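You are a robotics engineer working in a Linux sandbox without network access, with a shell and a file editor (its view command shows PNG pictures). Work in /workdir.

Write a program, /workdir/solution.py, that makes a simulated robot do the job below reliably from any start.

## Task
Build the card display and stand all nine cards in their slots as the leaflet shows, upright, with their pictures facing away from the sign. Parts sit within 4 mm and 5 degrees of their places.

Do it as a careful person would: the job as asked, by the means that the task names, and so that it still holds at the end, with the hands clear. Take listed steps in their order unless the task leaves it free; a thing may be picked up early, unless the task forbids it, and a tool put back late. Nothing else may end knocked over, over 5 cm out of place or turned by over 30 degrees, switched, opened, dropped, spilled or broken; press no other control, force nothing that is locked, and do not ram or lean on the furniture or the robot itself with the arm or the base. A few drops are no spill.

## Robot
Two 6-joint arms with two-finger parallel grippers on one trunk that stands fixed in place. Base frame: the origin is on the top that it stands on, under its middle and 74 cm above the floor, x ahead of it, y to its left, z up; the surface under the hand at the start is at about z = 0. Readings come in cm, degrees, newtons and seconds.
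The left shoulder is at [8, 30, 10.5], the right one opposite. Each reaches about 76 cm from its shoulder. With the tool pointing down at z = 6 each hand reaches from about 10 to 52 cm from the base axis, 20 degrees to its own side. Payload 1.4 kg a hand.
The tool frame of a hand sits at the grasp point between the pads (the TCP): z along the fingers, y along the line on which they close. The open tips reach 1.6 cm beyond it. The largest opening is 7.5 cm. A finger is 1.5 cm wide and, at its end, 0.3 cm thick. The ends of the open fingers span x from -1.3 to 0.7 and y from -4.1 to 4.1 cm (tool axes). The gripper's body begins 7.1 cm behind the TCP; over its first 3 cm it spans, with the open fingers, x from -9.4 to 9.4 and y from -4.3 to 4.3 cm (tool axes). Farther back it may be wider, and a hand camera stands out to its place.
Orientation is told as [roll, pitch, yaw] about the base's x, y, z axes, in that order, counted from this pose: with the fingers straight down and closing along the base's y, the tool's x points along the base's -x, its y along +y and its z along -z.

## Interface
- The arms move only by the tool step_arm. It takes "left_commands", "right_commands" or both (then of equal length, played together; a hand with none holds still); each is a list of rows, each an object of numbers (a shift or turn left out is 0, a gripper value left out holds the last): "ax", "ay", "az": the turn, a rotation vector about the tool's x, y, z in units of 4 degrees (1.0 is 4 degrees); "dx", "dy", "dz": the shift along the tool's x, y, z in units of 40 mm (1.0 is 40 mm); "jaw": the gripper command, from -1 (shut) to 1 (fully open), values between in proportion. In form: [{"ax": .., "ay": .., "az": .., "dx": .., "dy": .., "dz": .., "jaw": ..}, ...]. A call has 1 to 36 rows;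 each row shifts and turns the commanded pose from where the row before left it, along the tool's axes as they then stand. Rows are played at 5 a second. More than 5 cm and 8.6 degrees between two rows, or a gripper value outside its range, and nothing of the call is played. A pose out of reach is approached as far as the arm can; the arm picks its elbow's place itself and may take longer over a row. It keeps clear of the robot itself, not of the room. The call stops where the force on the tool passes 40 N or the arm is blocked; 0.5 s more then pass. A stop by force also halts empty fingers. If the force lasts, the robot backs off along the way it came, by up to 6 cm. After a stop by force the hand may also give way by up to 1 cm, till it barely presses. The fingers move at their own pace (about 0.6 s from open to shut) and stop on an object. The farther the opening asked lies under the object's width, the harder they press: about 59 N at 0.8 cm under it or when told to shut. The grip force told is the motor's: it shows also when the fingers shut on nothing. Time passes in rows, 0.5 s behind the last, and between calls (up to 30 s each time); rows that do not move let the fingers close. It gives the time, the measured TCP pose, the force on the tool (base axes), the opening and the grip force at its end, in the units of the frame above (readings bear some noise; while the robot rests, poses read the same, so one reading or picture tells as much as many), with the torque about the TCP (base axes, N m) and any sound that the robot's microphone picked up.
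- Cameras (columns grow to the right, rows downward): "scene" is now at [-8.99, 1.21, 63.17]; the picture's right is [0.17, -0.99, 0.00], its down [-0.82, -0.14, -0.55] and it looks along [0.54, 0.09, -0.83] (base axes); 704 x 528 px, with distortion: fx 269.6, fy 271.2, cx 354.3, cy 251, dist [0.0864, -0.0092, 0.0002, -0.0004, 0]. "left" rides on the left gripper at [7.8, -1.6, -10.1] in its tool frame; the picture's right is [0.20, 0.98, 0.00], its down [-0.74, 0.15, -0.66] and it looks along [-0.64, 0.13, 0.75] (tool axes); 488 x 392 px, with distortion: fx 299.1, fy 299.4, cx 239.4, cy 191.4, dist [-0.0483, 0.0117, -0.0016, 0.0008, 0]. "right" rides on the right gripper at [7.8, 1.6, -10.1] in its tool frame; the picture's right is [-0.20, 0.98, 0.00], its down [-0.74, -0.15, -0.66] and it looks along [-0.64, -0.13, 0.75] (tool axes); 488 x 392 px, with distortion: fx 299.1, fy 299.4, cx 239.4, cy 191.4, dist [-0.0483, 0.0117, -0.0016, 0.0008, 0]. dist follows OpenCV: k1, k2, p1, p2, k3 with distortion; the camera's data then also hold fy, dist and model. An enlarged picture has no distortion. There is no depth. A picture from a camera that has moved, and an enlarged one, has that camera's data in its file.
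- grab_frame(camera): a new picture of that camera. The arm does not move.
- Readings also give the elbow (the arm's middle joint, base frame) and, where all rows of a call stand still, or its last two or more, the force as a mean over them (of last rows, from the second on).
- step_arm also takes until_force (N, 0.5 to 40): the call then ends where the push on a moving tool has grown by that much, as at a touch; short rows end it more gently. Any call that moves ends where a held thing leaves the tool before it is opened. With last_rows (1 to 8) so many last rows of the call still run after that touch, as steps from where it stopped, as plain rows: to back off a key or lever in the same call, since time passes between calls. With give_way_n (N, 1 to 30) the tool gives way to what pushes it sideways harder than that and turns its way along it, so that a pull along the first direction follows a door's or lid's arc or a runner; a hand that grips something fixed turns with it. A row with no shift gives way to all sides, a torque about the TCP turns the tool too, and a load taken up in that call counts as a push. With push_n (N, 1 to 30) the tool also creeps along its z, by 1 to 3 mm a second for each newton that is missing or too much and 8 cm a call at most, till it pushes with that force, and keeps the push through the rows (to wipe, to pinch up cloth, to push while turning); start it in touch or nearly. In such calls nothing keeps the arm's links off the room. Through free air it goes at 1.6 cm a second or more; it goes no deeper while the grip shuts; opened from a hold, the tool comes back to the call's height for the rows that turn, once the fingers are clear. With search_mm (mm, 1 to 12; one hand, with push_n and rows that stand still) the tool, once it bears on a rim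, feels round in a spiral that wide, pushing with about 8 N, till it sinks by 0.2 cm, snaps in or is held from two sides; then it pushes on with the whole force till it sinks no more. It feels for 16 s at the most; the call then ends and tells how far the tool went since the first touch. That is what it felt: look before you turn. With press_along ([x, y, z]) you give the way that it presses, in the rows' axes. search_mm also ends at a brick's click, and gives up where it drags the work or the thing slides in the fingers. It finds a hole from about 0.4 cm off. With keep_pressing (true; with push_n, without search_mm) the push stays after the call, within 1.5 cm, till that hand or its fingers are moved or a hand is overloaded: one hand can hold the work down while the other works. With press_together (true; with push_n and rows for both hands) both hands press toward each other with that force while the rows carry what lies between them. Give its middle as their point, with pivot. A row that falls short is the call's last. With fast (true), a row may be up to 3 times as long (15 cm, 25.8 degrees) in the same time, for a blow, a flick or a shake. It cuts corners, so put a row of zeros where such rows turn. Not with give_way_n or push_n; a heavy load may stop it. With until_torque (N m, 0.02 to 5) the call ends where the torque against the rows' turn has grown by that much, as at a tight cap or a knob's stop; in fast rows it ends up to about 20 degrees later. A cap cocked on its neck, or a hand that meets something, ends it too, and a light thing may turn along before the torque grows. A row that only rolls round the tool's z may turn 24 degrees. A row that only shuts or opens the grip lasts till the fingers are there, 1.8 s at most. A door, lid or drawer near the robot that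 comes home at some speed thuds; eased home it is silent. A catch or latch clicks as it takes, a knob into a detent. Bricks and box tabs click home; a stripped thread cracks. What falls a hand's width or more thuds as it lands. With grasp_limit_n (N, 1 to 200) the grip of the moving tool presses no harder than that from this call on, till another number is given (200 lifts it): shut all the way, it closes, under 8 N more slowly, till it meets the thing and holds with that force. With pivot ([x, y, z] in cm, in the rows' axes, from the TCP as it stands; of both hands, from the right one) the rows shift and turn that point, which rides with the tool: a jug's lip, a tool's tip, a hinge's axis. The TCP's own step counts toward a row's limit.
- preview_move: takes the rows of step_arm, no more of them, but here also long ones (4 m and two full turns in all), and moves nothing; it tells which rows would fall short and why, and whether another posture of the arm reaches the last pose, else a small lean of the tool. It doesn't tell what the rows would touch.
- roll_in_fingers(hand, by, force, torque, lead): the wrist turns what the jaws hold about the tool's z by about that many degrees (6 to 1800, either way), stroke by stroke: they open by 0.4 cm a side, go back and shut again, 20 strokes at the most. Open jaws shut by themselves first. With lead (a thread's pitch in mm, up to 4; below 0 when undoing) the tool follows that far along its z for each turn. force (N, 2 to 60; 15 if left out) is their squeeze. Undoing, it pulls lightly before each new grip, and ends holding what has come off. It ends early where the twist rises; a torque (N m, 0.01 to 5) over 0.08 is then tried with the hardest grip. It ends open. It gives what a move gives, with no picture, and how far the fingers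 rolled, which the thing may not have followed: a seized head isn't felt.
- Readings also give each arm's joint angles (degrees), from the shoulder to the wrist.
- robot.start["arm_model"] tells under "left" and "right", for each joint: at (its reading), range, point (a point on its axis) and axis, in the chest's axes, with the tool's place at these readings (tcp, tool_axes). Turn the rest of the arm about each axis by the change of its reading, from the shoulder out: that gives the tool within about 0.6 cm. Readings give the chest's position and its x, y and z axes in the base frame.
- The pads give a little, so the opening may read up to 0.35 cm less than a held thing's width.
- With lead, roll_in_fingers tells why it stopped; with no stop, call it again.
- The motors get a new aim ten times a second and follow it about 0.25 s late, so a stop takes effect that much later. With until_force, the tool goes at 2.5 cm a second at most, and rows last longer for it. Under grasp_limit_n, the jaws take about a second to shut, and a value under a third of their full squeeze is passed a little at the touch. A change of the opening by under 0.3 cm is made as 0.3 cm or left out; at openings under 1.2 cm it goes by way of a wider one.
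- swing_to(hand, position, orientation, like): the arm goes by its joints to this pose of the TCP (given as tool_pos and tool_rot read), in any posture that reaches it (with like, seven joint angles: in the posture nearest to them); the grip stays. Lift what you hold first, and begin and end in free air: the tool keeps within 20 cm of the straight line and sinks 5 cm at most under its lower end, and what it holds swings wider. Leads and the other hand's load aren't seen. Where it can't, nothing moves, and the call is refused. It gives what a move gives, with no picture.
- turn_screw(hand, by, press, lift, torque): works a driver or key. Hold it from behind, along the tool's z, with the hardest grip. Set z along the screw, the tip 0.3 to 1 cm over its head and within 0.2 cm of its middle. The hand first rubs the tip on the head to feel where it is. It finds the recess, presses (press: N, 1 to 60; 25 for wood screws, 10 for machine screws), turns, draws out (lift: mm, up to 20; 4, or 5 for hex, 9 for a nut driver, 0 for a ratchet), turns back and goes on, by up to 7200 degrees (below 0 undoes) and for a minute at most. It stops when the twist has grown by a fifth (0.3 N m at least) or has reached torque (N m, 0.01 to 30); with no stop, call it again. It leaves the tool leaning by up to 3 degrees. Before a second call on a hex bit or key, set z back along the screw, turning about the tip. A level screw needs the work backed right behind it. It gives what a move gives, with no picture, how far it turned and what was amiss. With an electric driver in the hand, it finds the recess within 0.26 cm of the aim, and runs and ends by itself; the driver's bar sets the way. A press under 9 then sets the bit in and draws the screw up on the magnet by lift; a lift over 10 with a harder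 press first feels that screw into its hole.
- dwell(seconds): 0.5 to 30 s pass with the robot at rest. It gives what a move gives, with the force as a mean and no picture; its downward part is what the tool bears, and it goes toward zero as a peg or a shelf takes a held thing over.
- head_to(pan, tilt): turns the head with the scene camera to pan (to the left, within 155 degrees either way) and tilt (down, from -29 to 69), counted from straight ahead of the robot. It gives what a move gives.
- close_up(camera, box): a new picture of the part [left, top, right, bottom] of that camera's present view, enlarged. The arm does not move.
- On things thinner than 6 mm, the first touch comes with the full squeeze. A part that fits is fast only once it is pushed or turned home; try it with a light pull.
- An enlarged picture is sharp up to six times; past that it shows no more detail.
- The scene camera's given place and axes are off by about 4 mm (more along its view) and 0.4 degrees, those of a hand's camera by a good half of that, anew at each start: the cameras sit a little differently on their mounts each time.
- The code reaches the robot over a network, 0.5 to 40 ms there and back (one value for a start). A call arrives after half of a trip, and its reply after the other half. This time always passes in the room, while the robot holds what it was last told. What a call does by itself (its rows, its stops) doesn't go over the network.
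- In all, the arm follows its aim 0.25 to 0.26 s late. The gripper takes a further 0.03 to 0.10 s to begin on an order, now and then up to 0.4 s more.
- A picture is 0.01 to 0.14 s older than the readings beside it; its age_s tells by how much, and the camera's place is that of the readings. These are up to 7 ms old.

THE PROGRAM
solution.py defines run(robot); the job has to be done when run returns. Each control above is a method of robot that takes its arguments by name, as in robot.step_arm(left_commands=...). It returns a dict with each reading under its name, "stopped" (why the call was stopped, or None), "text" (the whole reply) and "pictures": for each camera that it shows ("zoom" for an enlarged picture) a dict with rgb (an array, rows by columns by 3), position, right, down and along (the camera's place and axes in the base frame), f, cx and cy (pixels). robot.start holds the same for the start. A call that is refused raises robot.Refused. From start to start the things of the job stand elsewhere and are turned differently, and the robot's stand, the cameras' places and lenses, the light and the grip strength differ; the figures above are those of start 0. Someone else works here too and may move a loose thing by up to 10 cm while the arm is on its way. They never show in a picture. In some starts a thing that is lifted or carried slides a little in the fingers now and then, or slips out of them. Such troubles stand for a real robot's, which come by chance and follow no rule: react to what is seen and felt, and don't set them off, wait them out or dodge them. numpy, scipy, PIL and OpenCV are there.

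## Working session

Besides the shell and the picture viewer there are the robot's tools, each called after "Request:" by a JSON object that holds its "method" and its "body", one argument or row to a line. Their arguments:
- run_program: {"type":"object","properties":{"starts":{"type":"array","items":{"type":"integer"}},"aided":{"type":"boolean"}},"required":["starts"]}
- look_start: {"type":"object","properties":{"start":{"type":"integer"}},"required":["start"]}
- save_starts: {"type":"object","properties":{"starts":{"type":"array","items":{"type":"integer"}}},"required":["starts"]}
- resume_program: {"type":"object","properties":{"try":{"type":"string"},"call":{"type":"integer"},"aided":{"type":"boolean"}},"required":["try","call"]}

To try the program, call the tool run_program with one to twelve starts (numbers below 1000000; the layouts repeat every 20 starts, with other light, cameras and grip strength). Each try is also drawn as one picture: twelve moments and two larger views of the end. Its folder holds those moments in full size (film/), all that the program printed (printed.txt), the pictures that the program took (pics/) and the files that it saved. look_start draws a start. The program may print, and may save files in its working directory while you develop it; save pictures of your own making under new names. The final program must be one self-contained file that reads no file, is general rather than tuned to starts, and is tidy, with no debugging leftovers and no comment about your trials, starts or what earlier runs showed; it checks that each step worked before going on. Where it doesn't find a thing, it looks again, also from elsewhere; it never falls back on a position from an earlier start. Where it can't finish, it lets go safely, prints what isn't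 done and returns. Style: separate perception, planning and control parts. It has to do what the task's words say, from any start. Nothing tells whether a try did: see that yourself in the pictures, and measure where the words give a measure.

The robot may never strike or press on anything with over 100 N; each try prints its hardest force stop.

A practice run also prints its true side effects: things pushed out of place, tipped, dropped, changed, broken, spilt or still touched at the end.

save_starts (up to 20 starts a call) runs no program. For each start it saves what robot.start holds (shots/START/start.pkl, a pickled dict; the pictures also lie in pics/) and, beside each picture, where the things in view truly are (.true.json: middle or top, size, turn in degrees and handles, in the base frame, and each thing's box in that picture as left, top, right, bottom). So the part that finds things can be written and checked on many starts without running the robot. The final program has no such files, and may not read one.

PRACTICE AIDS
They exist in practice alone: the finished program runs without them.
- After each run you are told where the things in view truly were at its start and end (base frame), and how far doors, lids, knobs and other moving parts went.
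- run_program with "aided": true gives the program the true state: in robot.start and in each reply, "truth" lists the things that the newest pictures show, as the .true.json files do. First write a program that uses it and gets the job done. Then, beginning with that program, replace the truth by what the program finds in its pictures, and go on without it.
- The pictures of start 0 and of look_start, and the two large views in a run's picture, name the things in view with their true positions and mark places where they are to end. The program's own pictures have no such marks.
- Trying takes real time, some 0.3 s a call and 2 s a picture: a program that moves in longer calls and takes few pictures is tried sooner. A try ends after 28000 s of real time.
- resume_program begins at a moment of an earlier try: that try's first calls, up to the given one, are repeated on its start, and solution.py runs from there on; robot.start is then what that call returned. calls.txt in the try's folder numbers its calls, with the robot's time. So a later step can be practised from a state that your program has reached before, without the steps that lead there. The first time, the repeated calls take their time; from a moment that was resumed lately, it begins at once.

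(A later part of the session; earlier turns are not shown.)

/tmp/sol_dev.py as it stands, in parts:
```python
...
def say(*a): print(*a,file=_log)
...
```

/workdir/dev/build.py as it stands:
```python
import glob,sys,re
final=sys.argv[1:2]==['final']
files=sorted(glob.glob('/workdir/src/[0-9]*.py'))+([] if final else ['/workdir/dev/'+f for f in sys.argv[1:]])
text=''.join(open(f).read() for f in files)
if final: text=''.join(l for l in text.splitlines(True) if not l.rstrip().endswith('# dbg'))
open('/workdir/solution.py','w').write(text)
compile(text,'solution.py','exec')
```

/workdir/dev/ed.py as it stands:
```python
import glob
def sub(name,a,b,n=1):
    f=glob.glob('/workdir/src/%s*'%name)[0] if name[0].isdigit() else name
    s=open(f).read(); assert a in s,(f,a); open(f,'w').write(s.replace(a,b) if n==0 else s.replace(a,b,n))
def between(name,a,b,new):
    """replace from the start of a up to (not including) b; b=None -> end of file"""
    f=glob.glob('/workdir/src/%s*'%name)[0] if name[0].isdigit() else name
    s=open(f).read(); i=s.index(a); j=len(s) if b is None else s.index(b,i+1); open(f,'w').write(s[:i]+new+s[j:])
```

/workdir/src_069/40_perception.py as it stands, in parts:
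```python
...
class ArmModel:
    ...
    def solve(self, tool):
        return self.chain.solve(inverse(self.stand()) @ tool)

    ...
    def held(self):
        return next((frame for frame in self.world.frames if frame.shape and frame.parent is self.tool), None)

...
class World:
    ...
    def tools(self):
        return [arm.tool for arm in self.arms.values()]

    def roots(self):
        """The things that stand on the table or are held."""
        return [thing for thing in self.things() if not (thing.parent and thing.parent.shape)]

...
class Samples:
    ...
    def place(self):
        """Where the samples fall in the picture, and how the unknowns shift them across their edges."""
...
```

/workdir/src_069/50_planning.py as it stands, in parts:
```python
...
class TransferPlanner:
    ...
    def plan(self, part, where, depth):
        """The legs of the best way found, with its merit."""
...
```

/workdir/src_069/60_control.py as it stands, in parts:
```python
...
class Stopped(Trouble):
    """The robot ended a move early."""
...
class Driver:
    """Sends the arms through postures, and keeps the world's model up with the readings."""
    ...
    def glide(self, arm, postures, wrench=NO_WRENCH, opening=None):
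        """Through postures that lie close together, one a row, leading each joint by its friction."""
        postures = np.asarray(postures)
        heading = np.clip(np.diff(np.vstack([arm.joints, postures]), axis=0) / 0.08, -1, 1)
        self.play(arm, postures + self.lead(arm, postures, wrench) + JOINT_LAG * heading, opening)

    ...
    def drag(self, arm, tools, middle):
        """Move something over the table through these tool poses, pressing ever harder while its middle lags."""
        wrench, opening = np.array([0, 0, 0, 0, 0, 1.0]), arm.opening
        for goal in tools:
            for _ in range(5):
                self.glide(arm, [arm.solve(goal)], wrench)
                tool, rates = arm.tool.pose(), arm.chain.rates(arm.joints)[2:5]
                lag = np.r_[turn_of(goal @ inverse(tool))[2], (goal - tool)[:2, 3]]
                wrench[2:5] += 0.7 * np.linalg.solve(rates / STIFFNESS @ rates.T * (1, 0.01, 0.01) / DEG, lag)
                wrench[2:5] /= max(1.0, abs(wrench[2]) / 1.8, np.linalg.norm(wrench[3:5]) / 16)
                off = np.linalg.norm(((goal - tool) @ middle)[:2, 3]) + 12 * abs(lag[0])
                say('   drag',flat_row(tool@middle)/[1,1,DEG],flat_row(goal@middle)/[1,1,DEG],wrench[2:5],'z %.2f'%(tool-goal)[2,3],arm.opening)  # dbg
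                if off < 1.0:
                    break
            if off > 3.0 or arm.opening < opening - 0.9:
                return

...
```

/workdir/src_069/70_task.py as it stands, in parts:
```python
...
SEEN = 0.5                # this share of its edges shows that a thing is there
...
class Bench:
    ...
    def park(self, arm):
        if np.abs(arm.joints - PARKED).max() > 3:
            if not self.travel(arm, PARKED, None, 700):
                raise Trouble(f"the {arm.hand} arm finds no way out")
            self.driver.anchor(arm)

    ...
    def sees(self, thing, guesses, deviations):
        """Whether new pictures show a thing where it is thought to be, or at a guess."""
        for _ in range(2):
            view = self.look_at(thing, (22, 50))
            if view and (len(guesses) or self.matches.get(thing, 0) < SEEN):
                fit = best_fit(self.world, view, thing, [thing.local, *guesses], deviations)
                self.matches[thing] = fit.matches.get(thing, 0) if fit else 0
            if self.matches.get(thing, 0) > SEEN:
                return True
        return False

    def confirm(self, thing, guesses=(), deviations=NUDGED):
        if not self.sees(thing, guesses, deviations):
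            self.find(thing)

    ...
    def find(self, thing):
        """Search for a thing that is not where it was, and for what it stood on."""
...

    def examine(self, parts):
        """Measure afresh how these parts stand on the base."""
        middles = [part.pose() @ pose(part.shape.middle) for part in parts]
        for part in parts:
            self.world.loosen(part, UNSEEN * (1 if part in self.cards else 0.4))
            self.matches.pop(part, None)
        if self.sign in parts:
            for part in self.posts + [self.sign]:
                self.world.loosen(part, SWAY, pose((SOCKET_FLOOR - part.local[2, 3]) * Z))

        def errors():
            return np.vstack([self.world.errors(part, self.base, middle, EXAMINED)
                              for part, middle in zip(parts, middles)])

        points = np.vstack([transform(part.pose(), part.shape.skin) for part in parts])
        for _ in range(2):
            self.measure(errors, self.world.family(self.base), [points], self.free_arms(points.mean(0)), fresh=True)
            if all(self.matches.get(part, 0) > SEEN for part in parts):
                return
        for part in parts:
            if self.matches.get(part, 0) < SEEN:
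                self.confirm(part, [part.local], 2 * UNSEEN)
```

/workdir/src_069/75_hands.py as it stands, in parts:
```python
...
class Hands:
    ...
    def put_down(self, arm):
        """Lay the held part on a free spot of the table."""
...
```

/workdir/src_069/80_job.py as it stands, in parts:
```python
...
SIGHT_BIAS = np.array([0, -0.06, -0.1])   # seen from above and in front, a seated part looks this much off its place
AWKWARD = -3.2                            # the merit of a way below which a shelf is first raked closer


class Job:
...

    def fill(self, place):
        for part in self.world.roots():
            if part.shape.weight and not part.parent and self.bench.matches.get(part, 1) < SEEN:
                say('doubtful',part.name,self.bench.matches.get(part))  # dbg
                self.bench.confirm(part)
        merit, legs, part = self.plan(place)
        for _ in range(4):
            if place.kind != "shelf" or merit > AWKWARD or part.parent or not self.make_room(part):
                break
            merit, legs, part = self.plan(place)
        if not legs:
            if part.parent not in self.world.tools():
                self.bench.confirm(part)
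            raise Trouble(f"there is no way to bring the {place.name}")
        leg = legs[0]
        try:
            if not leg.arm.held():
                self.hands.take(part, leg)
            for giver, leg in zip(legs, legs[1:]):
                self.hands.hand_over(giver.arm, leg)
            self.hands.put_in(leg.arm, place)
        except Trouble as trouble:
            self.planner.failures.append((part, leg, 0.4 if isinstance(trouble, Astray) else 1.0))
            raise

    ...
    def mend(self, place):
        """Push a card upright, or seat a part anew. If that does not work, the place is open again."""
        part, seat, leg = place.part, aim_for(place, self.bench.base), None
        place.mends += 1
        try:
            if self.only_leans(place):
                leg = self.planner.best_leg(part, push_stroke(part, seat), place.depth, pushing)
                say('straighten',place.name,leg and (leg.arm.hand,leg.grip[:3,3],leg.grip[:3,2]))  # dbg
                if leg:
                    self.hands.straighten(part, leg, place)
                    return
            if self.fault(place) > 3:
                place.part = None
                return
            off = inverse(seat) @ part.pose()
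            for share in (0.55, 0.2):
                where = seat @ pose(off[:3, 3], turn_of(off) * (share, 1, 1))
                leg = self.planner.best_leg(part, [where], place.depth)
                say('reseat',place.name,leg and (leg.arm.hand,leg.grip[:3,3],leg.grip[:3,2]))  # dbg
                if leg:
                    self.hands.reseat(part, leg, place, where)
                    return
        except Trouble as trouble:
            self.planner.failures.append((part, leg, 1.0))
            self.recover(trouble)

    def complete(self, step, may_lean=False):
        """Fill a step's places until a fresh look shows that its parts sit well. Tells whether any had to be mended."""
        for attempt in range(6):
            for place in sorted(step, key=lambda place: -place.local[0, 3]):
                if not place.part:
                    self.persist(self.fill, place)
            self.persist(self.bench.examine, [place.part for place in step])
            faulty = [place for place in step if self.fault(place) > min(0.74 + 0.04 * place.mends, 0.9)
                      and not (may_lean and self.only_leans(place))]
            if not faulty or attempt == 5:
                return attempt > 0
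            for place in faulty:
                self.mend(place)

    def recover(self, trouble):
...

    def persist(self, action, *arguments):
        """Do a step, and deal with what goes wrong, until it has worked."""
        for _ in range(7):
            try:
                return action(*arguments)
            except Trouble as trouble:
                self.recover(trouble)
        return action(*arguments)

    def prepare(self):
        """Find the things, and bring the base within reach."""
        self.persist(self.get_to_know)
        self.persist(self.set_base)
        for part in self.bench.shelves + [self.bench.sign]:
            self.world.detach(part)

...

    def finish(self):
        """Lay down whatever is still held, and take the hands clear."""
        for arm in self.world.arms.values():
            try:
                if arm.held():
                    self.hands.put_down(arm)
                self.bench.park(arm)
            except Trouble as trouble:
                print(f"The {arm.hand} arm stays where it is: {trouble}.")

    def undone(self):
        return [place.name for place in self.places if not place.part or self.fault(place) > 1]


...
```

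```bash
cd /workdir; cat src/50_planning.py
```

```text
# ======================================================================================
# Planning
# ======================================================================================

LEVERS = np.array([1.0, 1.0, 0.8, 0.5, 0.4, 0.3])     # about how many cm a degree of each joint sweeps
TRUNK = balls((0, 0, 0), (-4, 0, 60), 16, 5.5)
WIDE_GAP, NARROW_GAP, LEAST_GAP, LEAST_SLACK = 2.8, 1.3, 0.05, 1.5

# Gaps to the leaflet, and what they count as. It is known less exactly than the rest, so more room is
# kept where there is some; where there is none, the room that the arms' models allow in excess is given up.
LEAFLET_GAPS = (-20.0, -0.5, 0.1, 0.9, 2.0, 3.5, 200.0), (-19.0, 0.03, 0.25, 0.55, 1.3, 2.8, 199.0)


class Room:
    """All that one arm has to keep clear of."""

    def __init__(self, world, arm, ignore=(), other_arm=True):
        self.arm = arm
        things = [thing for thing in world.things() if thing not in ignore and arm.tool not in thing.lineage()]
        self.poses, self.halves = world.boxes(things)
        self.of_leaflet = np.repeat([t.name == "leaflet" for t in things], [len(t.shape.boxes) for t in things]) > 0
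        feet = [balls(each.chain.foot * (1, 1, 0.3), each.chain.foot, 2, 6.0) for each in world.arms.values()]
        self.rounds = np.vstack([TRUNK] + feet)
        for each in world.arms.values():
            if each is not arm and other_arm:
                self.add_arm(each, each.joints, each.opening)

    def add_arm(self, arm, joints, opening):
        centres, radii = arm.balls(joints, opening)
        count = sum(map(len, arm.links))
        keep = (np.arange(len(radii)) < count) | (np.arange(len(radii)) % 2 == 0)
        rows = np.concatenate([centres, np.broadcast_to(radii[:, None] + 1.2, centres.shape[:-1] + (1,))], -1)
        self.rounds = np.vstack([self.rounds, rows[..., keep, :].reshape(-1, 4)])

    def distances(self, centres, radii, rounds=True):
        """How far each ball is from the nearest thing, or from the table top."""
        points = centres.reshape(-1, 3).astype(np.float32)
        result, to_leaflet = points[:, 2].copy(), np.zeros(len(points), np.float32)
        to_box = inverse(self.poses).astype(np.float32)
        turns, shifts = to_box[:, :3, :3].transpose(2, 1, 0).reshape(3, -1), to_box[:, :3, 3].T.ravel()
        halves, middles = self.halves.T.ravel().astype(np.float32), self.rounds[:, :3].T.astype(np.float32)
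        for first in range(0, len(points), 2000):
            some, nearest = points[first:first + 2000], result[first:first + 2000]
            beyond = np.maximum(np.abs(some @ turns + shifts) - halves, 0).reshape(len(some), 3, -1)
            squares = np.einsum("nik,nik->nk", beyond, beyond)
            to_leaflet[first:first + 2000] = np.sqrt(squares[:, self.of_leaflet].min(1, initial=1e4))
            squares[:, self.of_leaflet] = 1e4
            np.minimum(nearest, np.sqrt(squares.min(1, initial=1e4)), out=nearest)
            if rounds:
                squares = (some * some).sum(1)[:, None] - 2 * some @ middles + (middles * middles).sum(0)
                to_rounds = np.sqrt(np.abs(squares)) - self.rounds[:, 3].astype(np.float32)
                np.minimum(nearest, to_rounds.min(1), out=nearest)
        gaps, leaflet_gaps = (each.reshape(centres.shape[:-1]) - radii for each in (result, to_leaflet))
        return np.minimum(gaps, np.interp(leaflet_gaps, *LEAFLET_GAPS))

    def gaps(self, joints, opening, load=None):
        """The arm's least distance from everything in each posture, with the part that it carries."""
        if not len(joints):
            return np.zeros(0)
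        centres, radii = self.arm.balls(joints, opening)
        upper = len(self.arm.links[0])
        hand = sum(map(len, self.arm.links[:3]))
        radii = radii + np.where(np.arange(len(radii)) < hand, 0.6, 0.0)
        if load is not None:
            centres = np.concatenate([centres, transform(self.arm.true_tool(joints), load)], -2)
            radii = np.r_[radii, np.full(len(load), 0.15)]
        folded = np.linalg.norm(centres[:, hand:, None] - centres[:, None, :upper], axis=-1).min(-1)
        return np.minimum.reduce([self.distances(centres[:, upper:], radii[upper:]).min(-1),
                                  self.distances(centres[:, :upper], radii[:upper], rounds=False).min(-1),
                                  (folded - radii[hand:] - radii[0]).min(-1)])


def close_to_home(arm, postures):
    """Walls are not modelled, so the hand goes no farther out than the work itself makes it."""
    tools = arm.true_tool(postures)
    return np.linalg.norm(tools[..., :2, 3] - arm.chain.foot[:2], axis=-1) < 56


def joint_line(a, b, step):
    return line(a, b, 2 + int(np.linalg.norm((b - a) * LEVERS) / step))


class Router:
    """Finds a way through the room from one posture to another."""

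    def __init__(self, room, opening, gap, random):
        self.room, self.opening, self.gap, self.random, self.load = room, opening, gap, random, room.arm.load()

    def reach(self, a, b):
        """The last free posture on the line from a to b. The gap asked for narrows towards the way's ends."""
        postures = joint_line(a, b, 1.2)
        from_ends = np.linalg.norm((postures[:, None] - self.ends) * LEVERS, axis=-1)
        wanted = np.minimum(np.interp(from_ends, (10, 16), (0.75, self.gap)),
                            self.end_gaps - 0.1 + 0.12 * from_ends).min(1)
        for first in range(1, len(postures), 12):
            some = slice(first, first + 12)
            fine = ((self.room.gaps(postures[some], self.opening, self.load) > wanted[some])
                    & (self.room.arm.slack(postures[some]) > self.least_slack))
            if not fine.all():
                return postures[max(first + fine.argmin() - 2, 0)]
        return b

    def free(self, a, b):
        return self.reach(a, b) is b

    def route(self, start, goal, tries):
        self.set_ends(start, goal)
        if self.free(start, goal):
            return [start, goal]
        out, back = self.escape(start), self.escape(goal)
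        way = self.connect(out[-1], back[-1], tries)
        return way and out[:-1] + way + back[-2::-1]

    def set_ends(self, start, goal):
        self.ends = np.array([start, goal])
        self.end_gaps = self.room.gaps(self.ends, self.opening, self.load)
        self.least_slack = min(self.room.arm.slack(self.ends).min() - 1, 0.0)

    def escape(self, posture):
        """Moves out of a tight place to where there is the most room: short ones, or long ones in the pads' plane."""
        way, arm, random = [posture], self.room.arm, self.random
        shares = np.arange(1, 13)[:, None, None] / 12
        for _ in range(6):
            gap = self.room.gaps(way[-1][None], self.opening, self.load)[0]
            if gap > self.gap:
                break
            steps = unit(random.standard_normal((80, 6))) / LEVERS * random.uniform(1, 4, (80, 1))
            slides = pose(shares * random.normal(0, 7, (200, 3)) * (1, 0, 1),
                          shares * random.normal(0, 0.2, (200, 1)) * Y)
            moves = np.concatenate([way[-1] + shares * steps, arm.solve(arm.true_tool(way[-1]) @ slides)], 1)
            moves = moves[:, (arm.slack(moves).min(0) > min(arm.slack(way[-1]) - 0.5, 1.0))
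                          & (np.abs(moves[-1] - way[-1]).max(1) < 50)]
            for index in (11, 5, 2, 8, 0, 1, 3, 4, 6, 7, 9, 10):
                least = gap + 0.03 if index == 11 else min(gap - 0.05, 0.75)
                moves = moves[:, self.room.gaps(moves[index], self.opening, self.load) > least]
            if moves.size:
                lengths = np.linalg.norm((moves[-1] - way[-1]) * LEVERS, axis=1)
                gaps = self.room.gaps(moves[-1], self.opening, self.load)
                best = np.argmax(np.minimum(gaps, self.gap + 1.2) - 0.02 * lengths)
                way += list(moves[3::4, best] if lengths[best] > 4 else moves[-1:, best])
        return way

    def connect(self, start, goal, tries):
        self.set_ends(start, goal)
        if self.free(start, goal):
            return [start, goal]
        trees, arm = [[(start, None)], [(goal, None)]], self.room.arm
        for attempt in range(tries):
            grown, other = trees[attempt % 2], trees[1 - attempt % 2]
            middle = grown[self.random.integers(len(grown))][0] if attempt % 4 < 2 else (start + goal) / 2
            scatter = self.random.uniform(5, 20 + attempt / 15) * self.random.standard_normal(6) / np.sqrt(LEVERS)
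            aim = np.clip(middle + scatter - np.abs(scatter[1]) * np.eye(6)[1], TRUE_LOW + 5, TRUE_HIGH - 5)
            if arm.slack(aim) > 0 and close_to_home(arm, aim):
                reached = self.grow(grown, aim)
                if reached is not None and self.grow(other, reached) is reached:
                    halves = [self.branch(tree) for tree in trees]
                    return self.shortened(halves[0][::-1] + halves[1][1:])
        return None

    def grow(self, tree, aim):
        nearest = np.linalg.norm((np.array([posture for posture, _ in tree]) - aim) * LEVERS, axis=1).argmin()
        reached = self.reach(tree[nearest][0], aim)
        if reached is not aim and np.linalg.norm((reached - tree[nearest][0]) * LEVERS) < 2:
            return None
        tree.append((reached, nearest))
        return reached

    @staticmethod
    def branch(tree):
        postures, index = [], len(tree) - 1
        while index is not None:
            posture, index = tree[index]
            postures.append(posture)
        return postures

    def shortened(self, way):
        for _ in range(3):
            index = 1
            while index < len(way) - 1:
                before, corner, after = way[index - 1:index + 2]
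                if self.free(before, after):
                    del way[index]
                    continue
                pulled = corner + self.random.uniform(0.2, 0.6, 6) * ((before + after) / 2 - corner)
                if self.free(before, pulled) and self.free(pulled, after):
                    way[index] = pulled
                index += 1
        return way


FINGER_ROOM = 2.0          # how much wider than a part the fingers open
PAD_POINTS = np.array([(x, 0, z) for x in (-0.5, 0.4) for z in (1.3, 0.7, 0.0, -0.7)])
MOUTH_GAP = 0.45           # how far over its mouth a part is aimed before it goes in
TILTS = np.array([0, -7, 7, -14, 14]) * DEG       # a part that lies loose rolls into line with the pads


def finger_opening(width):
    return min(width + FINGER_ROOM, OPEN)


def box_distances(points, poses, halves):
    """How far each point is from the nearest of these boxes."""
    local = np.einsum("kij,...j->...ki", inverse(poses)[:, :3, :3], points) + inverse(poses)[:, :3, 3]
    return np.linalg.norm(np.maximum(np.abs(local) - halves, 0), axis=-1).min(-1)


class Grips:
    """Ways for one arm to hold a part: tool poses in the part's frame, widths, and how good each is."""

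    def __init__(self, poses, widths, merits):
        self.poses, self.widths, self.merits = poses, widths, merits

    @classmethod
    def of(cls, arm, shape, poses, widths, least_overlap):
        """Those whose pads lie well on the part while the gripper's body keeps off it."""
        body = arm.links[-1]
        gaps = (box_distances(transform(poses, body[:, :3]), shape.boxes, shape.halves) - body[:, 3]).min(1)
        overlap = (box_distances(transform(poses, PAD_POINTS), shape.boxes, shape.halves) < 0.02).mean(1)
        twist = shape.weight * np.linalg.norm(np.cross(poses[:, :3, 3] - shape.middle, poses[:, :3, 1]), axis=1) / 100
        return cls(poses, widths, -0.6 * (1 - overlap) - (twist / 0.14) ** 2)[(gaps > 0.7) & (overlap > least_overlap)]

    def __len__(self):
        return len(self.poses)

    def __add__(self, other):
        return Grips(np.r_[self.poses, other.poses], np.r_[self.widths, other.widths], np.r_[self.merits, other.merits])

    def __getitem__(self, index):
        return Grips(self.poses[index], self.widths[index], self.merits[index])


class Station:
    """Each grip's worth where a part is taken or left, with the tool's pose and its way off with open fingers."""

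    def __init__(self, room, shape, where, depth, grips):
        arm, count = room.arm, len(grips)
        tilts = TILTS if depth == 0 else TILTS[:1]
        rolled = pose(shape.middle, np.outer(tilts, shape.long_axis)) @ pose(-shape.middle)
        turns = (rolled[:, None] @ shape.turns).reshape(-1, 4, 4)
        tools = (where @ turns[:, None] @ grips.poses).reshape(-1, 4, 4)
        widths, rise = np.tile(grips.widths, len(turns)), (depth + MOUTH_GAP) * Z
        slack = np.minimum(*(arm.slack(arm.solve(each)) for each in (tools, shifted(tools, rise))))
        ranks = np.argsort(np.argsort(-np.minimum(slack, 30).reshape(-1, count), 0), 0).ravel()
        gaps, exits = np.full(len(tools), -9.0), np.zeros((len(tools), 3))
        for width in np.unique(widths):
            chosen = np.flatnonzero((slack > LEAST_SLACK) & (ranks < 12) & (widths == width))
            gaps[chosen], exits[chosen] = self.clearances(room, tools[chosen], width, rise)
        merits = np.where(gaps > LEAST_GAP, -0.4 / np.maximum(gaps, 0.1) - 3.0 / np.clip(slack, 1, 15), -np.inf)
        merits -= np.repeat((tilts / TILTS.max()) ** 2, len(shape.turns) * count)
        best = merits.reshape(-1, count).argmax(0) * count + np.arange(count)
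        self.merits, self.tools, self.exits = merits[best], tools[best], exits[best]

    @staticmethod
    def clearances(room, tools, width, rise):
        arm, opening = room.arm, finger_opening(width)
        gaps, exits = room.gaps(arm.solve(tools), opening), np.zeros((len(tools), 3))
        for share in (0.0, 0.5, 1.0):
            free = gaps > LEAST_GAP
            gaps[free] = np.minimum(gaps[free], room.gaps(arm.solve(shifted(tools[free], share * rise)), width))
        back, best = -tools[:, :3, 2], np.full(len(tools), -9.0)
        for way in (back, unit(back + Z), unit(back * (1, 1, 0.1)), unit(back * (1, 1, 0) + 3 * Z)):
            postures = [arm.solve(shifted(tools, length * way)) for length in (2, 4)]
            open_to_try = np.flatnonzero((gaps > LEAST_GAP) & (best < 0.8) & (arm.slack(postures[1]) > LEAST_SLACK))
            rating = np.minimum(*(room.gaps(each[open_to_try], opening) for each in postures))
            better = rating > best[open_to_try] + 0.1
            exits[open_to_try[better]], best[open_to_try[better]] = way[open_to_try[better]], rating[better]
        return np.minimum(gaps, best + 0.1), exits


def straight_way(room, tool, direction, least, most, opening, load=None):
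    """Postures along a straight line: this far at least, and on while there is room."""
    lengths = np.linspace(0, most, 2 + int(most / 0.5))
    postures = room.arm.solve(shifted(tool, np.outer(lengths, direction)))
    slack = room.arm.slack(postures)
    gaps = room.gaps(postures, opening, load)
    fine = (slack > 0.5) & ((lengths <= least + 0.01) | (gaps > np.minimum(np.maximum.accumulate(gaps), 1.0) - 0.05))
< truncated lines 279-301 >
...ells, 0, np.array(self.field.shape) - 1)
            row[:] = (self.field[cells[..., 0], cells[..., 1], cells[..., 2]] - other.balls[:, 3]).min(1)
        return result


MEETING_LOW, MEETING_HIGH = np.array([18.0, -22, 16]), np.array([48.0, 22, 46])
HANDOVER_COST, FAILURE_COST, MOST_GRIPS = 1.3, 1.6, 130


class Leg:
    """One arm's share in moving a part: its grip, and the part's pose when it takes over from the other arm."""

    def __init__(self, arm, grip, width):
        self.arm, self.grip, self.width, self.meeting = arm, grip, width, None

    @classmethod
    def of(cls, arm):
        """The leg on which an arm now is."""
        return cls(arm, inverse(arm.held().local), arm.held().width)

    def grips(self):
        return Grips(self.grip[None], np.array([self.width]), np.zeros(1))


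class TransferPlanner:
    """Chooses the grips, and the handovers between them, that get a part from where it is to where it belongs."""

    def __init__(self, world, random):
        self.world, self.random = world, random
        self.arms = list(world.arms.values())
        self.spaces, self.grips = {}, {}
        self.failures = []      # where something went wrong: the part, the leg, and how far the leg is to blame

    def space(self, arm, width):
        if (arm, width) not in self.spaces:
            self.spaces[arm, width] = GripperSpace(arm, finger_opening(width))
        return self.spaces[arm, width]

    def all_grips(self, arm, shape, rescue=False):
        if (arm, shape, rescue) not in self.grips:
            chosen, overlap = shape.rescues == rescue, 0.2 if rescue else 0.3
            self.grips[arm, shape, rescue] = Grips.of(arm, shape, shape.grips[chosen], shape.widths[chosen], overlap)
        return self.grips[arm, shape, rescue]

    def rated(self, arm, part, where, depth, grips):
        room = Room(self.world, arm, [part], other_arm=False)
        merits = Station(room, part.shape, where, depth, grips).merits if len(grips) else 0.0
        for failed, leg, blame in self.failures:
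            if failed is part and leg.arm is arm:
                shifts, turns = size_of(inverse(leg.grip) @ grips.poses)
                merits = merits - blame * FAILURE_COST * np.exp(-(shifts / 2.5) ** 2 - (turns / (20 * DEG)) ** 2)
        return Grips(grips.poses, grips.widths, grips.merits + merits)

    def best_leg(self, part, wheres, depth, choice=lambda grips: grips):
        """The best grip of either arm on a part that stays in its place, and has room at each of these poses."""
        options = []
        for arm in self.arms:
            grips = choice(self.all_grips(arm, part.shape))
            for where in wheres:
                grips = self.rated(arm, part, where, depth, grips[np.isfinite(grips.merits)])
            options += [(merit, Leg(arm, *grip)) for merit, *grip in zip(grips.merits, grips.poses, grips.widths)]
        merit, leg = max(options, key=lambda option: option[0], default=(-np.inf, None))
        return leg if np.isfinite(merit) else None

    def some(self, grips):
        """The better grips, with chance in the choice so that they differ."""
        order = np.argsort(-grips.merits - self.random.uniform(0, 1, len(grips)))[:MOST_GRIPS]
        return grips[order[np.isfinite(grips.merits[order])]]

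    def plan(self, part, where, depth):
        """The legs of the best way found, with its merit."""
        shape, options, starts, ends = part.shape, [], {}, {}
        for arm in self.arms:
            grips = self.all_grips(arm, shape)
            ends[arm] = self.rated(arm, part, where, depth, grips)
            if part.parent not in self.world.tools():
                starts[arm] = self.rated(arm, part, part.pose(), part.depth, grips)
                direct = Grips(grips.poses, grips.widths, starts[arm].merits + ends[arm].merits - grips.merits)
                if part.pose()[2, 2] < 0.7 and shape.rescues.any():
                    rescues = self.all_grips(arm, shape, rescue=True)
                    starts[arm] += self.rated(arm, part, part.pose(), part.depth, rescues)
            elif part.parent is arm.tool:
                starts[arm] = Leg.of(arm).grips()
                direct = self.rated(arm, part, where, depth, starts[arm])
            else:
                continue
            best = direct.merits.argmax()
            options.append((direct.merits[best], [Leg(arm, direct.poses[best], direct.widths[best])]))
        merit, legs = max(options, key=lambda option: option[0])
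        stages = {arm: [self.some(grips)] for arm, grips in starts.items() if np.isfinite(grips.merits).any()}
        for count in (1, 2, 3):
            for first, before in stages.items():
                arms = [self.arms[(self.arms.index(first) + k) % 2] for k in range(count + 1)]
                if count > 1:
                    before.append(self.some(self.between(arms[-2], shape, before[-1], arms[-3])))
                bound = before[0].merits.max() + ends[arms[-1]].merits.max(initial=-np.inf) - count * HANDOVER_COST
                if bound > merit:
                    found = self.chain(part, arms, before + [self.some(ends[arms[-1]])], merit)
                    merit, legs = found or (merit, legs)
        return merit, legs if np.isfinite(merit) else None

    def between(self, arm, shape, before, giver):
        """Grips that may serve on the way, rated by the room that they leave to the giver's."""
        grips = self.all_grips(arm, shape)
        grips = grips[self.random.permutation(len(grips))[:3 * MOST_GRIPS]]
        fits = self.pairings(giver, before[:20], arm, grips)
        return Grips(grips.poses, grips.widths, np.where(np.isfinite(fits).any(0), grips.merits, -np.inf))

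    def pairings(self, giver, given, taker, taken):
        """The merit of each handover from one of these grips to one of those."""
        gaps = np.zeros((len(given), len(taken)))
        for width, other_width in itertools.product(np.unique(given.widths), np.unique(taken.widths)):
            rows, columns = np.flatnonzero(given.widths == width), np.flatnonzero(taken.widths == other_width)
            gaps[np.ix_(rows, columns)] = self.space(giver, width).gaps(
                given.poses[rows], self.space(taker, other_width), taken.poses[columns])
        return np.where(gaps > 0.8, -0.5 / np.clip(gaps, 0.8, 3.0) - HANDOVER_COST, -np.inf)

    def chain(self, part, arms, stages, floor):
        """The best run of grips, one from each stage, for whose handovers the arms can meet."""
        if not all(map(len, stages)):
            return None
        tables = [self.pairings(arms[k], stages[k], arms[k + 1], stages[k + 1]) for k in range(len(arms) - 1)]
        for _ in range(12):
            totals, choices = stages[0].merits, []
            for table, stage in zip(tables, stages[1:]):
                choices.append((totals[:, None] + table).argmax(0))
                totals = (totals[:, None] + table).max(0) + stage.merits
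            if totals.max() <= floor:
                return None
            picks = [totals.argmax()]
            for choice in choices[::-1]:
                picks.insert(0, choice[picks[0]])
            legs = [Leg(arm, stage.poses[k], stage.widths[k]) for arm, stage, k in zip(arms, stages, picks)]
            for k, (giver, taker) in enumerate(zip(legs, legs[1:])):
                taker.meeting = self.meeting(part, giver, taker)
                if taker.meeting is None:
                    alike = [np.abs(stage.poses[:, :3, :3] - leg.grip[:3, :3]).max((1, 2)) < 0.3
                             for stage, leg in ((stages[k], giver), (stages[k + 1], taker))]
                    tables[k][np.ix_(*alike)] = -np.inf
                    break
            else:
                return totals.max(), legs
        return None

    def meeting(self, part, giver, taker, tries=25000):
        """A pose of the part in the air at which both arms reach their grips with room to spare."""
        poses = pose(self.random.uniform(MEETING_LOW, MEETING_HIGH, (tries, 3)),
                     Rotation.random(tries, self.random).as_rotvec()) @ pose(-part.shape.middle)
        merits = np.zeros(tries)
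        for back, leg in itertools.product((0, 5), (giver, taker)):
            slack = leg.arm.slack(leg.arm.solve(poses @ leg.grip @ pose(-back * Z)))
            poses, merits = poses[slack > 5], (merits - 1 / np.clip(slack, 1, 20))[slack > 5]
        merits -= 0.003 * poses[:, 2, 3]
        for where in poses[np.argsort(-merits)[:60]]:
            if all(self.has_room(part, where, *legs) for legs in ((giver, taker), (taker, giver))):
                return where
        return None

    def has_room(self, part, where, leg, other_leg):
        arm, other = leg.arm, other_leg.arm
        room, opening = Room(self.world, arm, [part], other_arm=False), finger_opening(leg.width)
        postures = arm.solve(where @ leg.grip @ pose(np.outer((0, -5), Z)))
        if room.gaps(postures, opening, transform(inverse(leg.grip), part.shape.skin)).min() < 2.5:
            return False
        (centres, radii), (others, other_radii) = (arm.balls(postures, opening),
                                                   other.balls(other.solve(where @ other_leg.grip), opening))
        links = sum(map(len, arm.links[:3]))
        gaps = np.linalg.norm(centres[:, :links, None] - others, axis=-1) - radii[:links, None] - other_radii
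        return gaps.min() > 2.5 and box_distances(transform(inverse(where), centres[0, :links]), part.shape.boxes,
                                                  part.shape.halves).min() > 6.5


def aim_for(place, base):
    """Where a part has to go: its place, moved along with the parts that it sits on."""
    nominal = base.pose() @ place.local
    wanted = transform(nominal, place.ends)
    actual = np.array([point if support is None else
                       transform(support.part.pose() @ inverse(base.pose() @ support.local), point[None])[0]
                       for point, support in zip(wanted, place.supports)])
    turn = np.cross(unit(wanted[1] - wanted[0]), unit(actual[1] - actual[0]))
    return pose(actual.mean(0), turn) @ pose(-wanted.mean(0)) @ nominal


def push_stroke(card, seat):
    """Between which two poses beside its seat a hand works that pushes a leaning card upright."""
    top = transform(inverse(seat) @ card.pose(), CARD_HEIGHT * Z[None])[0, 1]
    return seat @ pose(0.7 * top * Y), seat @ pose(-0.2 * np.sign(top) * Y)


def pushing(grips):
    """Those of a card's grips that serve to push it, best at the middle of its top; also leaning off the sign."""
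    grips, top = grips[grips.poses[:, 2, 3] > 7], pose(CARD_HEIGHT * Z)
    merits = grips.merits + 0.4 * (grips.poses[:, 2, 3] - CARD_HEIGHT) - 0.25 * np.abs(grips.poses[:, 0, 3])
    upright, leaning, steep = (Grips(top @ pose(turn=lean * DEG * X) @ inverse(top) @ grips.poses,
                                     grips.widths, merits - lean / 11) for lean in (0, 6, 12))
    return upright + leaning + steep


def next_aim(misses, capture):
    """Where a part most likely goes in, given where it did not and how far off it may be."""
    grid = np.stack(np.meshgrid(*[np.linspace(-3, 3, 31)] * 2, indexing="ij"), -1)
    chance = (1 + np.sum(grid ** 2, -1) / 1.5) ** -3.0
    for miss in misses:
        chance *= 1 - 0.8 * np.exp(-np.sum((grid - miss / capture) ** 4, -1))
    return grid.reshape(-1, 2)[ndimage.gaussian_filter(chance, 3.0).argmax()] * capture


def resting_posture(world, arm, random, tries=40000):
    """A free posture in which the held part is just over the bare table, and lies as flat as it can.

    The table's edges are not known, but it is sure to be there between the robot's stand and what stands on it.
    """
    part, standing = arm.held(), [transform(root.pose(), root.shape.skin) for root in world.roots() if not root.parent]
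    borders = ConvexHull(np.vstack([np.zeros(3), *standing])[:, :2]).equations
    tools = pose(random.uniform((10, -60, 0), (70, 40, 0), (tries, 3)), Rotation.random(tries, random).as_rotvec())
    tools = tools[tools[:, 2, 2] < -0.3]
    tools = shifted(tools, np.outer(0.7 - transform(tools, arm.load())[..., 2].min(1), Z))
    middles = (tools @ part.local @ pose(part.shape.middle))[:, :3, 3]
    inside = (middles[:, :2] @ borders[:, :2].T + borders[:, 2]).max(1) < -2
    postures = arm.solve(tools[inside][np.argsort(middles[inside, 2])])
    postures = postures[arm.slack(postures) > 8]
    return next(iter(postures[Room(world, arm).gaps(postures, finger_opening(part.width), arm.load()) > 0.5]), None)


def viewpoints(room, target, distances, random, count, ceiling=0.0):
    """Free postures from which the arm's camera has the target in the open part of its picture."""
    arm, tries = room.arm, 30000
    rise, around = np.arcsin(random.uniform(0.2, 1, tries)), random.uniform(0, 2 * np.pi, tries)
    back = np.c_[np.cos(rise) * np.cos(around), np.cos(rise) * np.sin(around), np.sin(rise)]
    right = unit(np.cross(back, random.standard_normal((tries, 3))))
    cameras = from_axes(right, np.cross(right, back), -back, target + back * random.uniform(*distances, (tries, 1)))
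    cameras = cameras @ pose(turn=np.c_[random.uniform(-24, -10, tries), random.uniform(-12, 12, tries),
                                        np.zeros(tries)] * DEG)
    postures = arm.solve(cameras @ inverse(arm.camera.local))
    postures = postures[arm.slack(postures) > 6]
    postures = postures[close_to_home(arm, postures)]
    centres, radii = arm.balls(postures, arm.opening)
    upper = len(arm.links[0])
    lowest = (centres[:, upper:, 2] - radii[upper:]).min(1)
    postures = postures[(lowest > ceiling) & ((postures[:, 1] < 15) | (ceiling == 0))][:4 * count]
    return postures[room.gaps(postures, arm.opening) > 2.0][:count]


def gain_of_view(world, arm, posture, things, matter, points=None):
    """How much surer a picture of these points from this posture would make us of what matters (rows of unknowns)."""
    now, moved = arm.read, np.abs(posture - arm.joints).max() > 0.1
    arm.read = arm.reading(posture)
    samples = Samples(world, Sight(arm, points), things, 9.0)
    rates = samples.rates(world) if len(samples.rows) > 8 else np.zeros((0, len(world.covariance)))
    arm.read = now
    if not len(rates):
        return 0.0
    rates = np.linalg.qr(rates * np.sqrt(samples.trust() / 2)[:, None], mode="r")
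    covariance = world.covariance.copy()
    if moved:
        covariance[arm.tool.unknowns], covariance[:, arm.tool.unknowns] = 0, 0
        covariance[arm.tool.unknowns, arm.tool.unknowns] = np.diag(JOINT_PLAY ** 2)
    cross = matter @ covariance @ rates.T
    before = np.eye(len(matter)) + matter @ covariance @ matter.T
    after = before - cross @ np.linalg.solve(np.eye(len(rates)) + rates @ covariance @ rates.T, cross.T)
    return 0.5 * (np.linalg.slogdet(before)[1] - np.linalg.slogdet(after)[1])
```

```bash
cd /workdir; grep -hE "^TROUBLE" runs/05[1-9]_start*/log.txt runs/06[0-6]_start*/log.txt | sed -E 's/row [0-9]+/row N/; s/(red|blue|yellow|green|pink|purple|orange|teal|black) card/CARD/' | sort | uniq -c | sort -rn; ls -d runs/05[1-9]_start* runs/06[0-6]_start* | wc -l; grep -hE "^!! stopped.*out of reach" runs/0[4-6]*_start*/log.txt | cut -c1-220 | tail -20; sed -n 268,303p src/50_planning.py
```

```text
     20 TROUBLE Stopped dropped shelf
      8 TROUBLE Trouble there is no way to bring the front shelf
      7 TROUBLE Astray the CARD is not where it should be
      6 TROUBLE Trouble there is no way to bring the sign
      6 TROUBLE Trouble the sign does not go in
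      6 TROUBLE Astray the shelf is not where it should be
      5 TROUBLE Trouble there is no way to bring the left side
      5 TROUBLE Stopped dropped sign
      4 TROUBLE Trouble there is no way to bring the middle shelf
      4 TROUBLE Trouble something is in the way at the shelf
      4 TROUBLE Astray the side is not where it should be
      3 TROUBLE Trouble the CARD cannot be reached with this grip
      3 TROUBLE Stopped dropped post
      3 TROUBLE Astray the base is not where it should be
      2 TROUBLE Trouble things do not stay where they are
      2 TROUBLE Trouble the right arm finds no way
      2 TROUBLE Stopped the right arm was stopped: stopped in row N (right hand): the held thing left the tool; the commanded pose is now the measured one
      2 TROUBLE Stopped the right arm did not arrive
      2 TROUBLE Stopped dropped side
      2 TROUBLE Stopped dropped CARD
      1 TROUBLE Trouble the green tray is not where it seemed to be
      1 TROUBLE Stopped the right arm was stopped: stopped in row N (right hand): the arm was blocked (forearm on something outside); the commanded pose is now the measured one
      1 TROUBLE Astray the sign is not where it should be
78
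!! stopped [ 41.97 -25.9   48.54  73.12  21.42 -84.32] ["right hand out of reach, approached as far as the arm can: row 28 (row 28: the arm can't take that pose from this posture; short by 0.6 cm and 1.0 degrees)"]
            exits[open_to_try[better]], best[open_to_try[better]] = way[open_to_try[better]], rating[better]
        return np.minimum(gaps, best + 0.1), exits


def straight_way(room, tool, direction, least, most, opening, load=None):
    """Postures along a straight line: this far at least, and on while there is room."""
    lengths = np.linspace(0, most, 2 + int(most / 0.5))
    postures = room.arm.solve(shifted(tool, np.outer(lengths, direction)))
    slack = room.arm.slack(postures)
    gaps = room.gaps(postures, opening, load)
    fine = (slack > 0.5) & ((lengths <= least + 0.01) | (gaps > np.minimum(np.maximum.accumulate(gaps), 1.0) - 0.05))
    return postures[:max(1, int(np.cumprod(fine).sum()))]


class GripperSpace:
    """How far each point near a gripper is from it, so that two grips on one part are quickly compared."""
    LOW, HIGH, CELL = np.array([-18.0, -10, -30]), np.array([16.0, 10, 8]), 0.5

    def __init__(self, arm, opening):
        wrist = balls((-4.4, 0, -20), (-4.4, 0, -24), 2, 6.0)
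        self.balls = np.vstack([arm.links[-1], finger_balls(opening), wrist])
        axes = [np.arange(low, high, self.CELL, dtype=np.float32) for low, high in zip(self.LOW, self.HIGH)]
        self.field = np.full([len(axis) for axis in axes], 9, np.float32)
        for *centre, radius in self.balls.astype(np.float32):
            x, y, z = np.ix_(*((axis - at) ** 2 for axis, at in zip(axes, centre)))
            np.minimum(self.field, np.sqrt(x + y + z) - radius, out=self.field)

    def gaps(self, poses, other, other_poses):
        """The gap between the grippers for each pair of tool poses."""
        result = np.zeros((len(poses), len(other_poses)))
        points = transform(other_poses, other.balls[:, :3]).astype(np.float32)
        for row, to_tool in zip(result, inverse(poses).astype(np.float32)):
            cells = np.rint((points @ to_tool[:3, :3].T + (to_tool[:3, 3] - self.LOW)) / self.CELL).astype(int)
            cells = np.clip(cells, 0, np.array(self.field.shape) - 1)
            row[:] = (self.field[cells[..., 0], cells[..., 1], cells[..., 2]] - other.balls[:, 3]).min(1)
        return result
```

```bash
cd /workdir/dev; cat > e1.py <<'EOF'
from ed import *
sub('80','''    def fill(self, place):
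        for part in self.world.roots():
            if part.shape.weight and not part.parent and self.bench.matches.get(part, 1) < SEEN:
                say('doubtful',part.name,self.bench.matches.get(part))  # dbg
                self.bench.confirm(part)
        merit, legs, part = self.plan(place)
''','''    def fill(self, place):
        """Bring a part to a place that is still open."""
        if place.part:
            return
        self.bench.check_loose_parts()
        merit, legs, part = self.plan(place)
''')
sub('80','''                if not place.part:
                    self.persist(self.fill, place)
''','''                self.persist(self.fill, place)
''')
sub('70','''    def examine(self, parts):
''','''    def check_loose_parts(self):
        """Look again for the parts on the table that are lost, or were not seen where they should have been."""
        for part in self.sides + self.posts + self.cards + self.shelves + [self.sign]:
            if not part.known:
                self.find(part)
            elif not part.parent and self.matches.get(part, 1) < SEEN:
                say('doubtful',part.name,self.matches.get(part))  # dbg
                self.confirm(part)

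    def examine(self, parts):
''')
sub('80','''            self.planner.failures.append((part, leg, 1.0))
            self.recover(trouble)
''','''            self.planner.failures.append((part, leg, 1.0))
            self.persist(self.recover, trouble)
''')
between('80','    def persist(','    def prepare(','''    def persist(self, action, *arguments):
        """Do a step, and deal with what goes wrong, until it has worked."""
        troubles = []
        while len(troubles) < MOST_TRIES:
            try:
                if troubles:
                    self.recover(troubles[-1])
                return action(*arguments)
            except Trouble as trouble:
                troubles.append(trouble)
        self.recover(troubles[-1])
        raise troubles[-1]

''')
sub('80','''AWKWARD = -3.2                            # the merit of a way below which a shelf is first raked closer
''','''AWKWARD = -3.2                            # the merit of a way below which a shelf is first raked closer
MOST_TRIES = 10
''')
between('80','    def finish(','    def undone(','''    def clear_away(self, arm):
        if arm.held():
            self.hands.put_down(arm)
        self.bench.park(arm)

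    def finish(self):
        """Lay down whatever is still held, and take the hands clear."""
        for arm in self.world.arms.values():
            try:
                self.persist(self.clear_away, arm)
            except Trouble as trouble:
                print(f"The {arm.hand} arm stays where it is: {trouble}.")

''')
sub('60','''                self.glide(arm, [arm.solve(goal)], wrench)
''','''                try:
                    self.glide(arm, [arm.solve(goal)], wrench)
                except Stopped:
                    return
''')
sub('60','''"""Move something over the table through these tool poses, pressing ever harder while its middle lags."""''','''"""Move something over the table through these tool poses as far as it goes, pressing harder while it lags."""''')
EOF
python3 e1.py; grep -n "def roots" -A8 ../src/40_perception.py; grep -n "def things" -A8 ../src/40_perception.py;  grep -n "known" ../src/*.py | grep -v '"""'
```

```text
173:    def roots(self):
174-        """The things that stand on the table or are held."""
175-        return [thing for thing in self.things() if not (thing.parent and thing.parent.shape)]
176-
177-    def family(self, root):
178-        return [frame for frame in self.frames
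179-                if frame.shape and (frame.known or frame is root) and root in frame.lineage()]
180-
181-    def doubt(self, frame, deviations):
167:    def things(self):
168-        return [frame for frame in self.frames if frame.shape and all(member.known for member in frame.lineage())]
169-
170-    def tools(self):
171-        return [arm.tool for arm in self.arms.values()]
172-
173-    def roots(self):
174-        """The things that stand on the table or are held."""
175-        return [thing for thing in self.things() if not (thing.parent and thing.parent.shape)]
../src/40_perception.py:17:        self.known = True
../src/40_perception.py:21:        self.unknowns = slice(6 * len(world.frames), 6 * len(world.frames) + 6)
../src/40_perception.py:168:        return [frame for frame in self.frames if frame.shape and all(member.known for member in frame.lineage())]
../src/40_perception.py:179:                if frame.shape and (frame.known or frame is root) and root in frame.lineage()]
../src/40_perception.py:186:        self.covariance[frame.unknowns] *= keep
../src/40_perception.py:187:        self.covariance[:, frame.unknowns] *= keep
../src/40_perception.py:193:        self.covariance[frame.unknowns, frame.unknowns] += modes @ modes.T
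../src/40_perception.py:207:        change[frame.unknowns] = adjoint(inverse(frame.pose())) @ self.twists(frame)
../src/40_perception.py:213:        self.covariance[frame.unknowns] = change @ self.covariance[frame.unknowns]
../src/40_perception.py:214:        self.covariance[:, frame.unknowns] = self.covariance[:, frame.unknowns] @ change.T
../src/40_perception.py:219:            result[:, member.unknowns] = member.twists()
../src/40_perception.py:232:        first = thing.unknowns.start
../src/40_perception.py:242:                frame.nudge(change[frame.unknowns])
../src/40_perception.py:832:    before, parent, known = world.snapshot(), thing.parent, thing.known
../src/40_perception.py:833:    thing.known = True
../src/40_perception.py:838:    thing.parent, thing.known = parent, known
../src/50_planning.py:11:# Gaps to the leaflet, and what they count as. It is known less exactly than the rest, so more room is
../src/50_planning.py:511:    The table's edges are not known, but it is sure to be there between the robot's stand and what stands on it.
../src/50_planning.py:556:        covariance[arm.tool.unknowns], covariance[:, arm.tool.unknowns] = 0, 0
../src/50_planning.py:557:        covariance[arm.tool.unknowns, arm.tool.unknowns] = np.diag(JOINT_PLAY ** 2)
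../src/70_task.py:34:            root.known = False
../src/70_task.py:124:            root.known = False
../src/70_task.py:129:                    if view and not root.known and (root is self.base or self.base.known):
../src/70_task.py:131:                if all(root.known for root in self.fixtures):
../src/70_task.py:136:        raise Trouble("not found: " + ", ".join(root.name for root in self.fixtures if not root.known))
../src/70_task.py:182:        matter = np.vstack([every[arm.zeros.unknowns] / 0.05,
../src/70_task.py:183:                            every[arm.mount.unknowns] / spread(0.03, 0.03, 0.03, 0.03)[:, None],
../src/70_task.py:184:                            every[arm.camera.unknowns] / spread(0.03, 0.03, 0.02, 0.02)[:, None]])
../src/70_task.py:234:        rows = np.eye(len(self.world.covariance))[thing.unknowns] / spread(0.2, 0.2, 0.03, 0.03)[:, None]
../src/70_task.py:284:                    thing.known = self.matches.get(thing, 0) > SEEN
../src/70_task.py:285:                    if thing.known:
../src/70_task.py:295:                part.known, part.depth = True, depth
../src/70_task.py:300:        part.known = False
../src/70_task.py:306:            if not part.known:
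../src/75_hands.py:135:            part.known = False
../src/80_job.py:44:                if self.world.doubt_of(np.eye(len(self.world.covariance))[thing.unknowns][3:]) > 0.2:
```

```bash
cd /workdir/dev; cat > x_d.py <<'EOF'


_run=run
def run(robot):
    rnd=np.random.default_rng(int(abs(robot.start['right_tool_pos'][0])*1000)+int(time.time()))
    send=Driver.send
    def faulty(self,arm,tools,opening,**o):
        f=sys._getframe(1); names=[]
        while f and f.f_code.co_name!='run':
            names.append(f.f_code.co_name); f=f.f_back
        names=[n for n in names if n not in ('play','g','persist','glide','follow','travel','complete','build')]
        p=0.0 if len(tools)<2 or 'get_to_know' in names else 0.012 if 'go' in names or 'settle' in names else 0.05
        if rnd.random()<p:
            k=int(rnd.integers(1,len(tools)+1))
            send(self,arm,tools[:k],opening,**o)
            say('INJECT',arm.hand,'%d/%d'%(k,len(tools)),'<'.join(names))
            raise Stopped('injected')
        return send(self,arm,tools,opening,**o)
    Driver.send=faulty
    _run(robot)
EOF
python3 - <<'EOF'
from ed import *
sub('70','''            if self.matches.get(thing, 0) > SEEN:
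                return True
        return False
''','''            if self.matches.get(thing, 0) > SEEN:
                thing.known = True
                return True
        return False
''')
EOF
python3 build.py x_common.py x_a.py x_d.py
```

```text
(no output)
```

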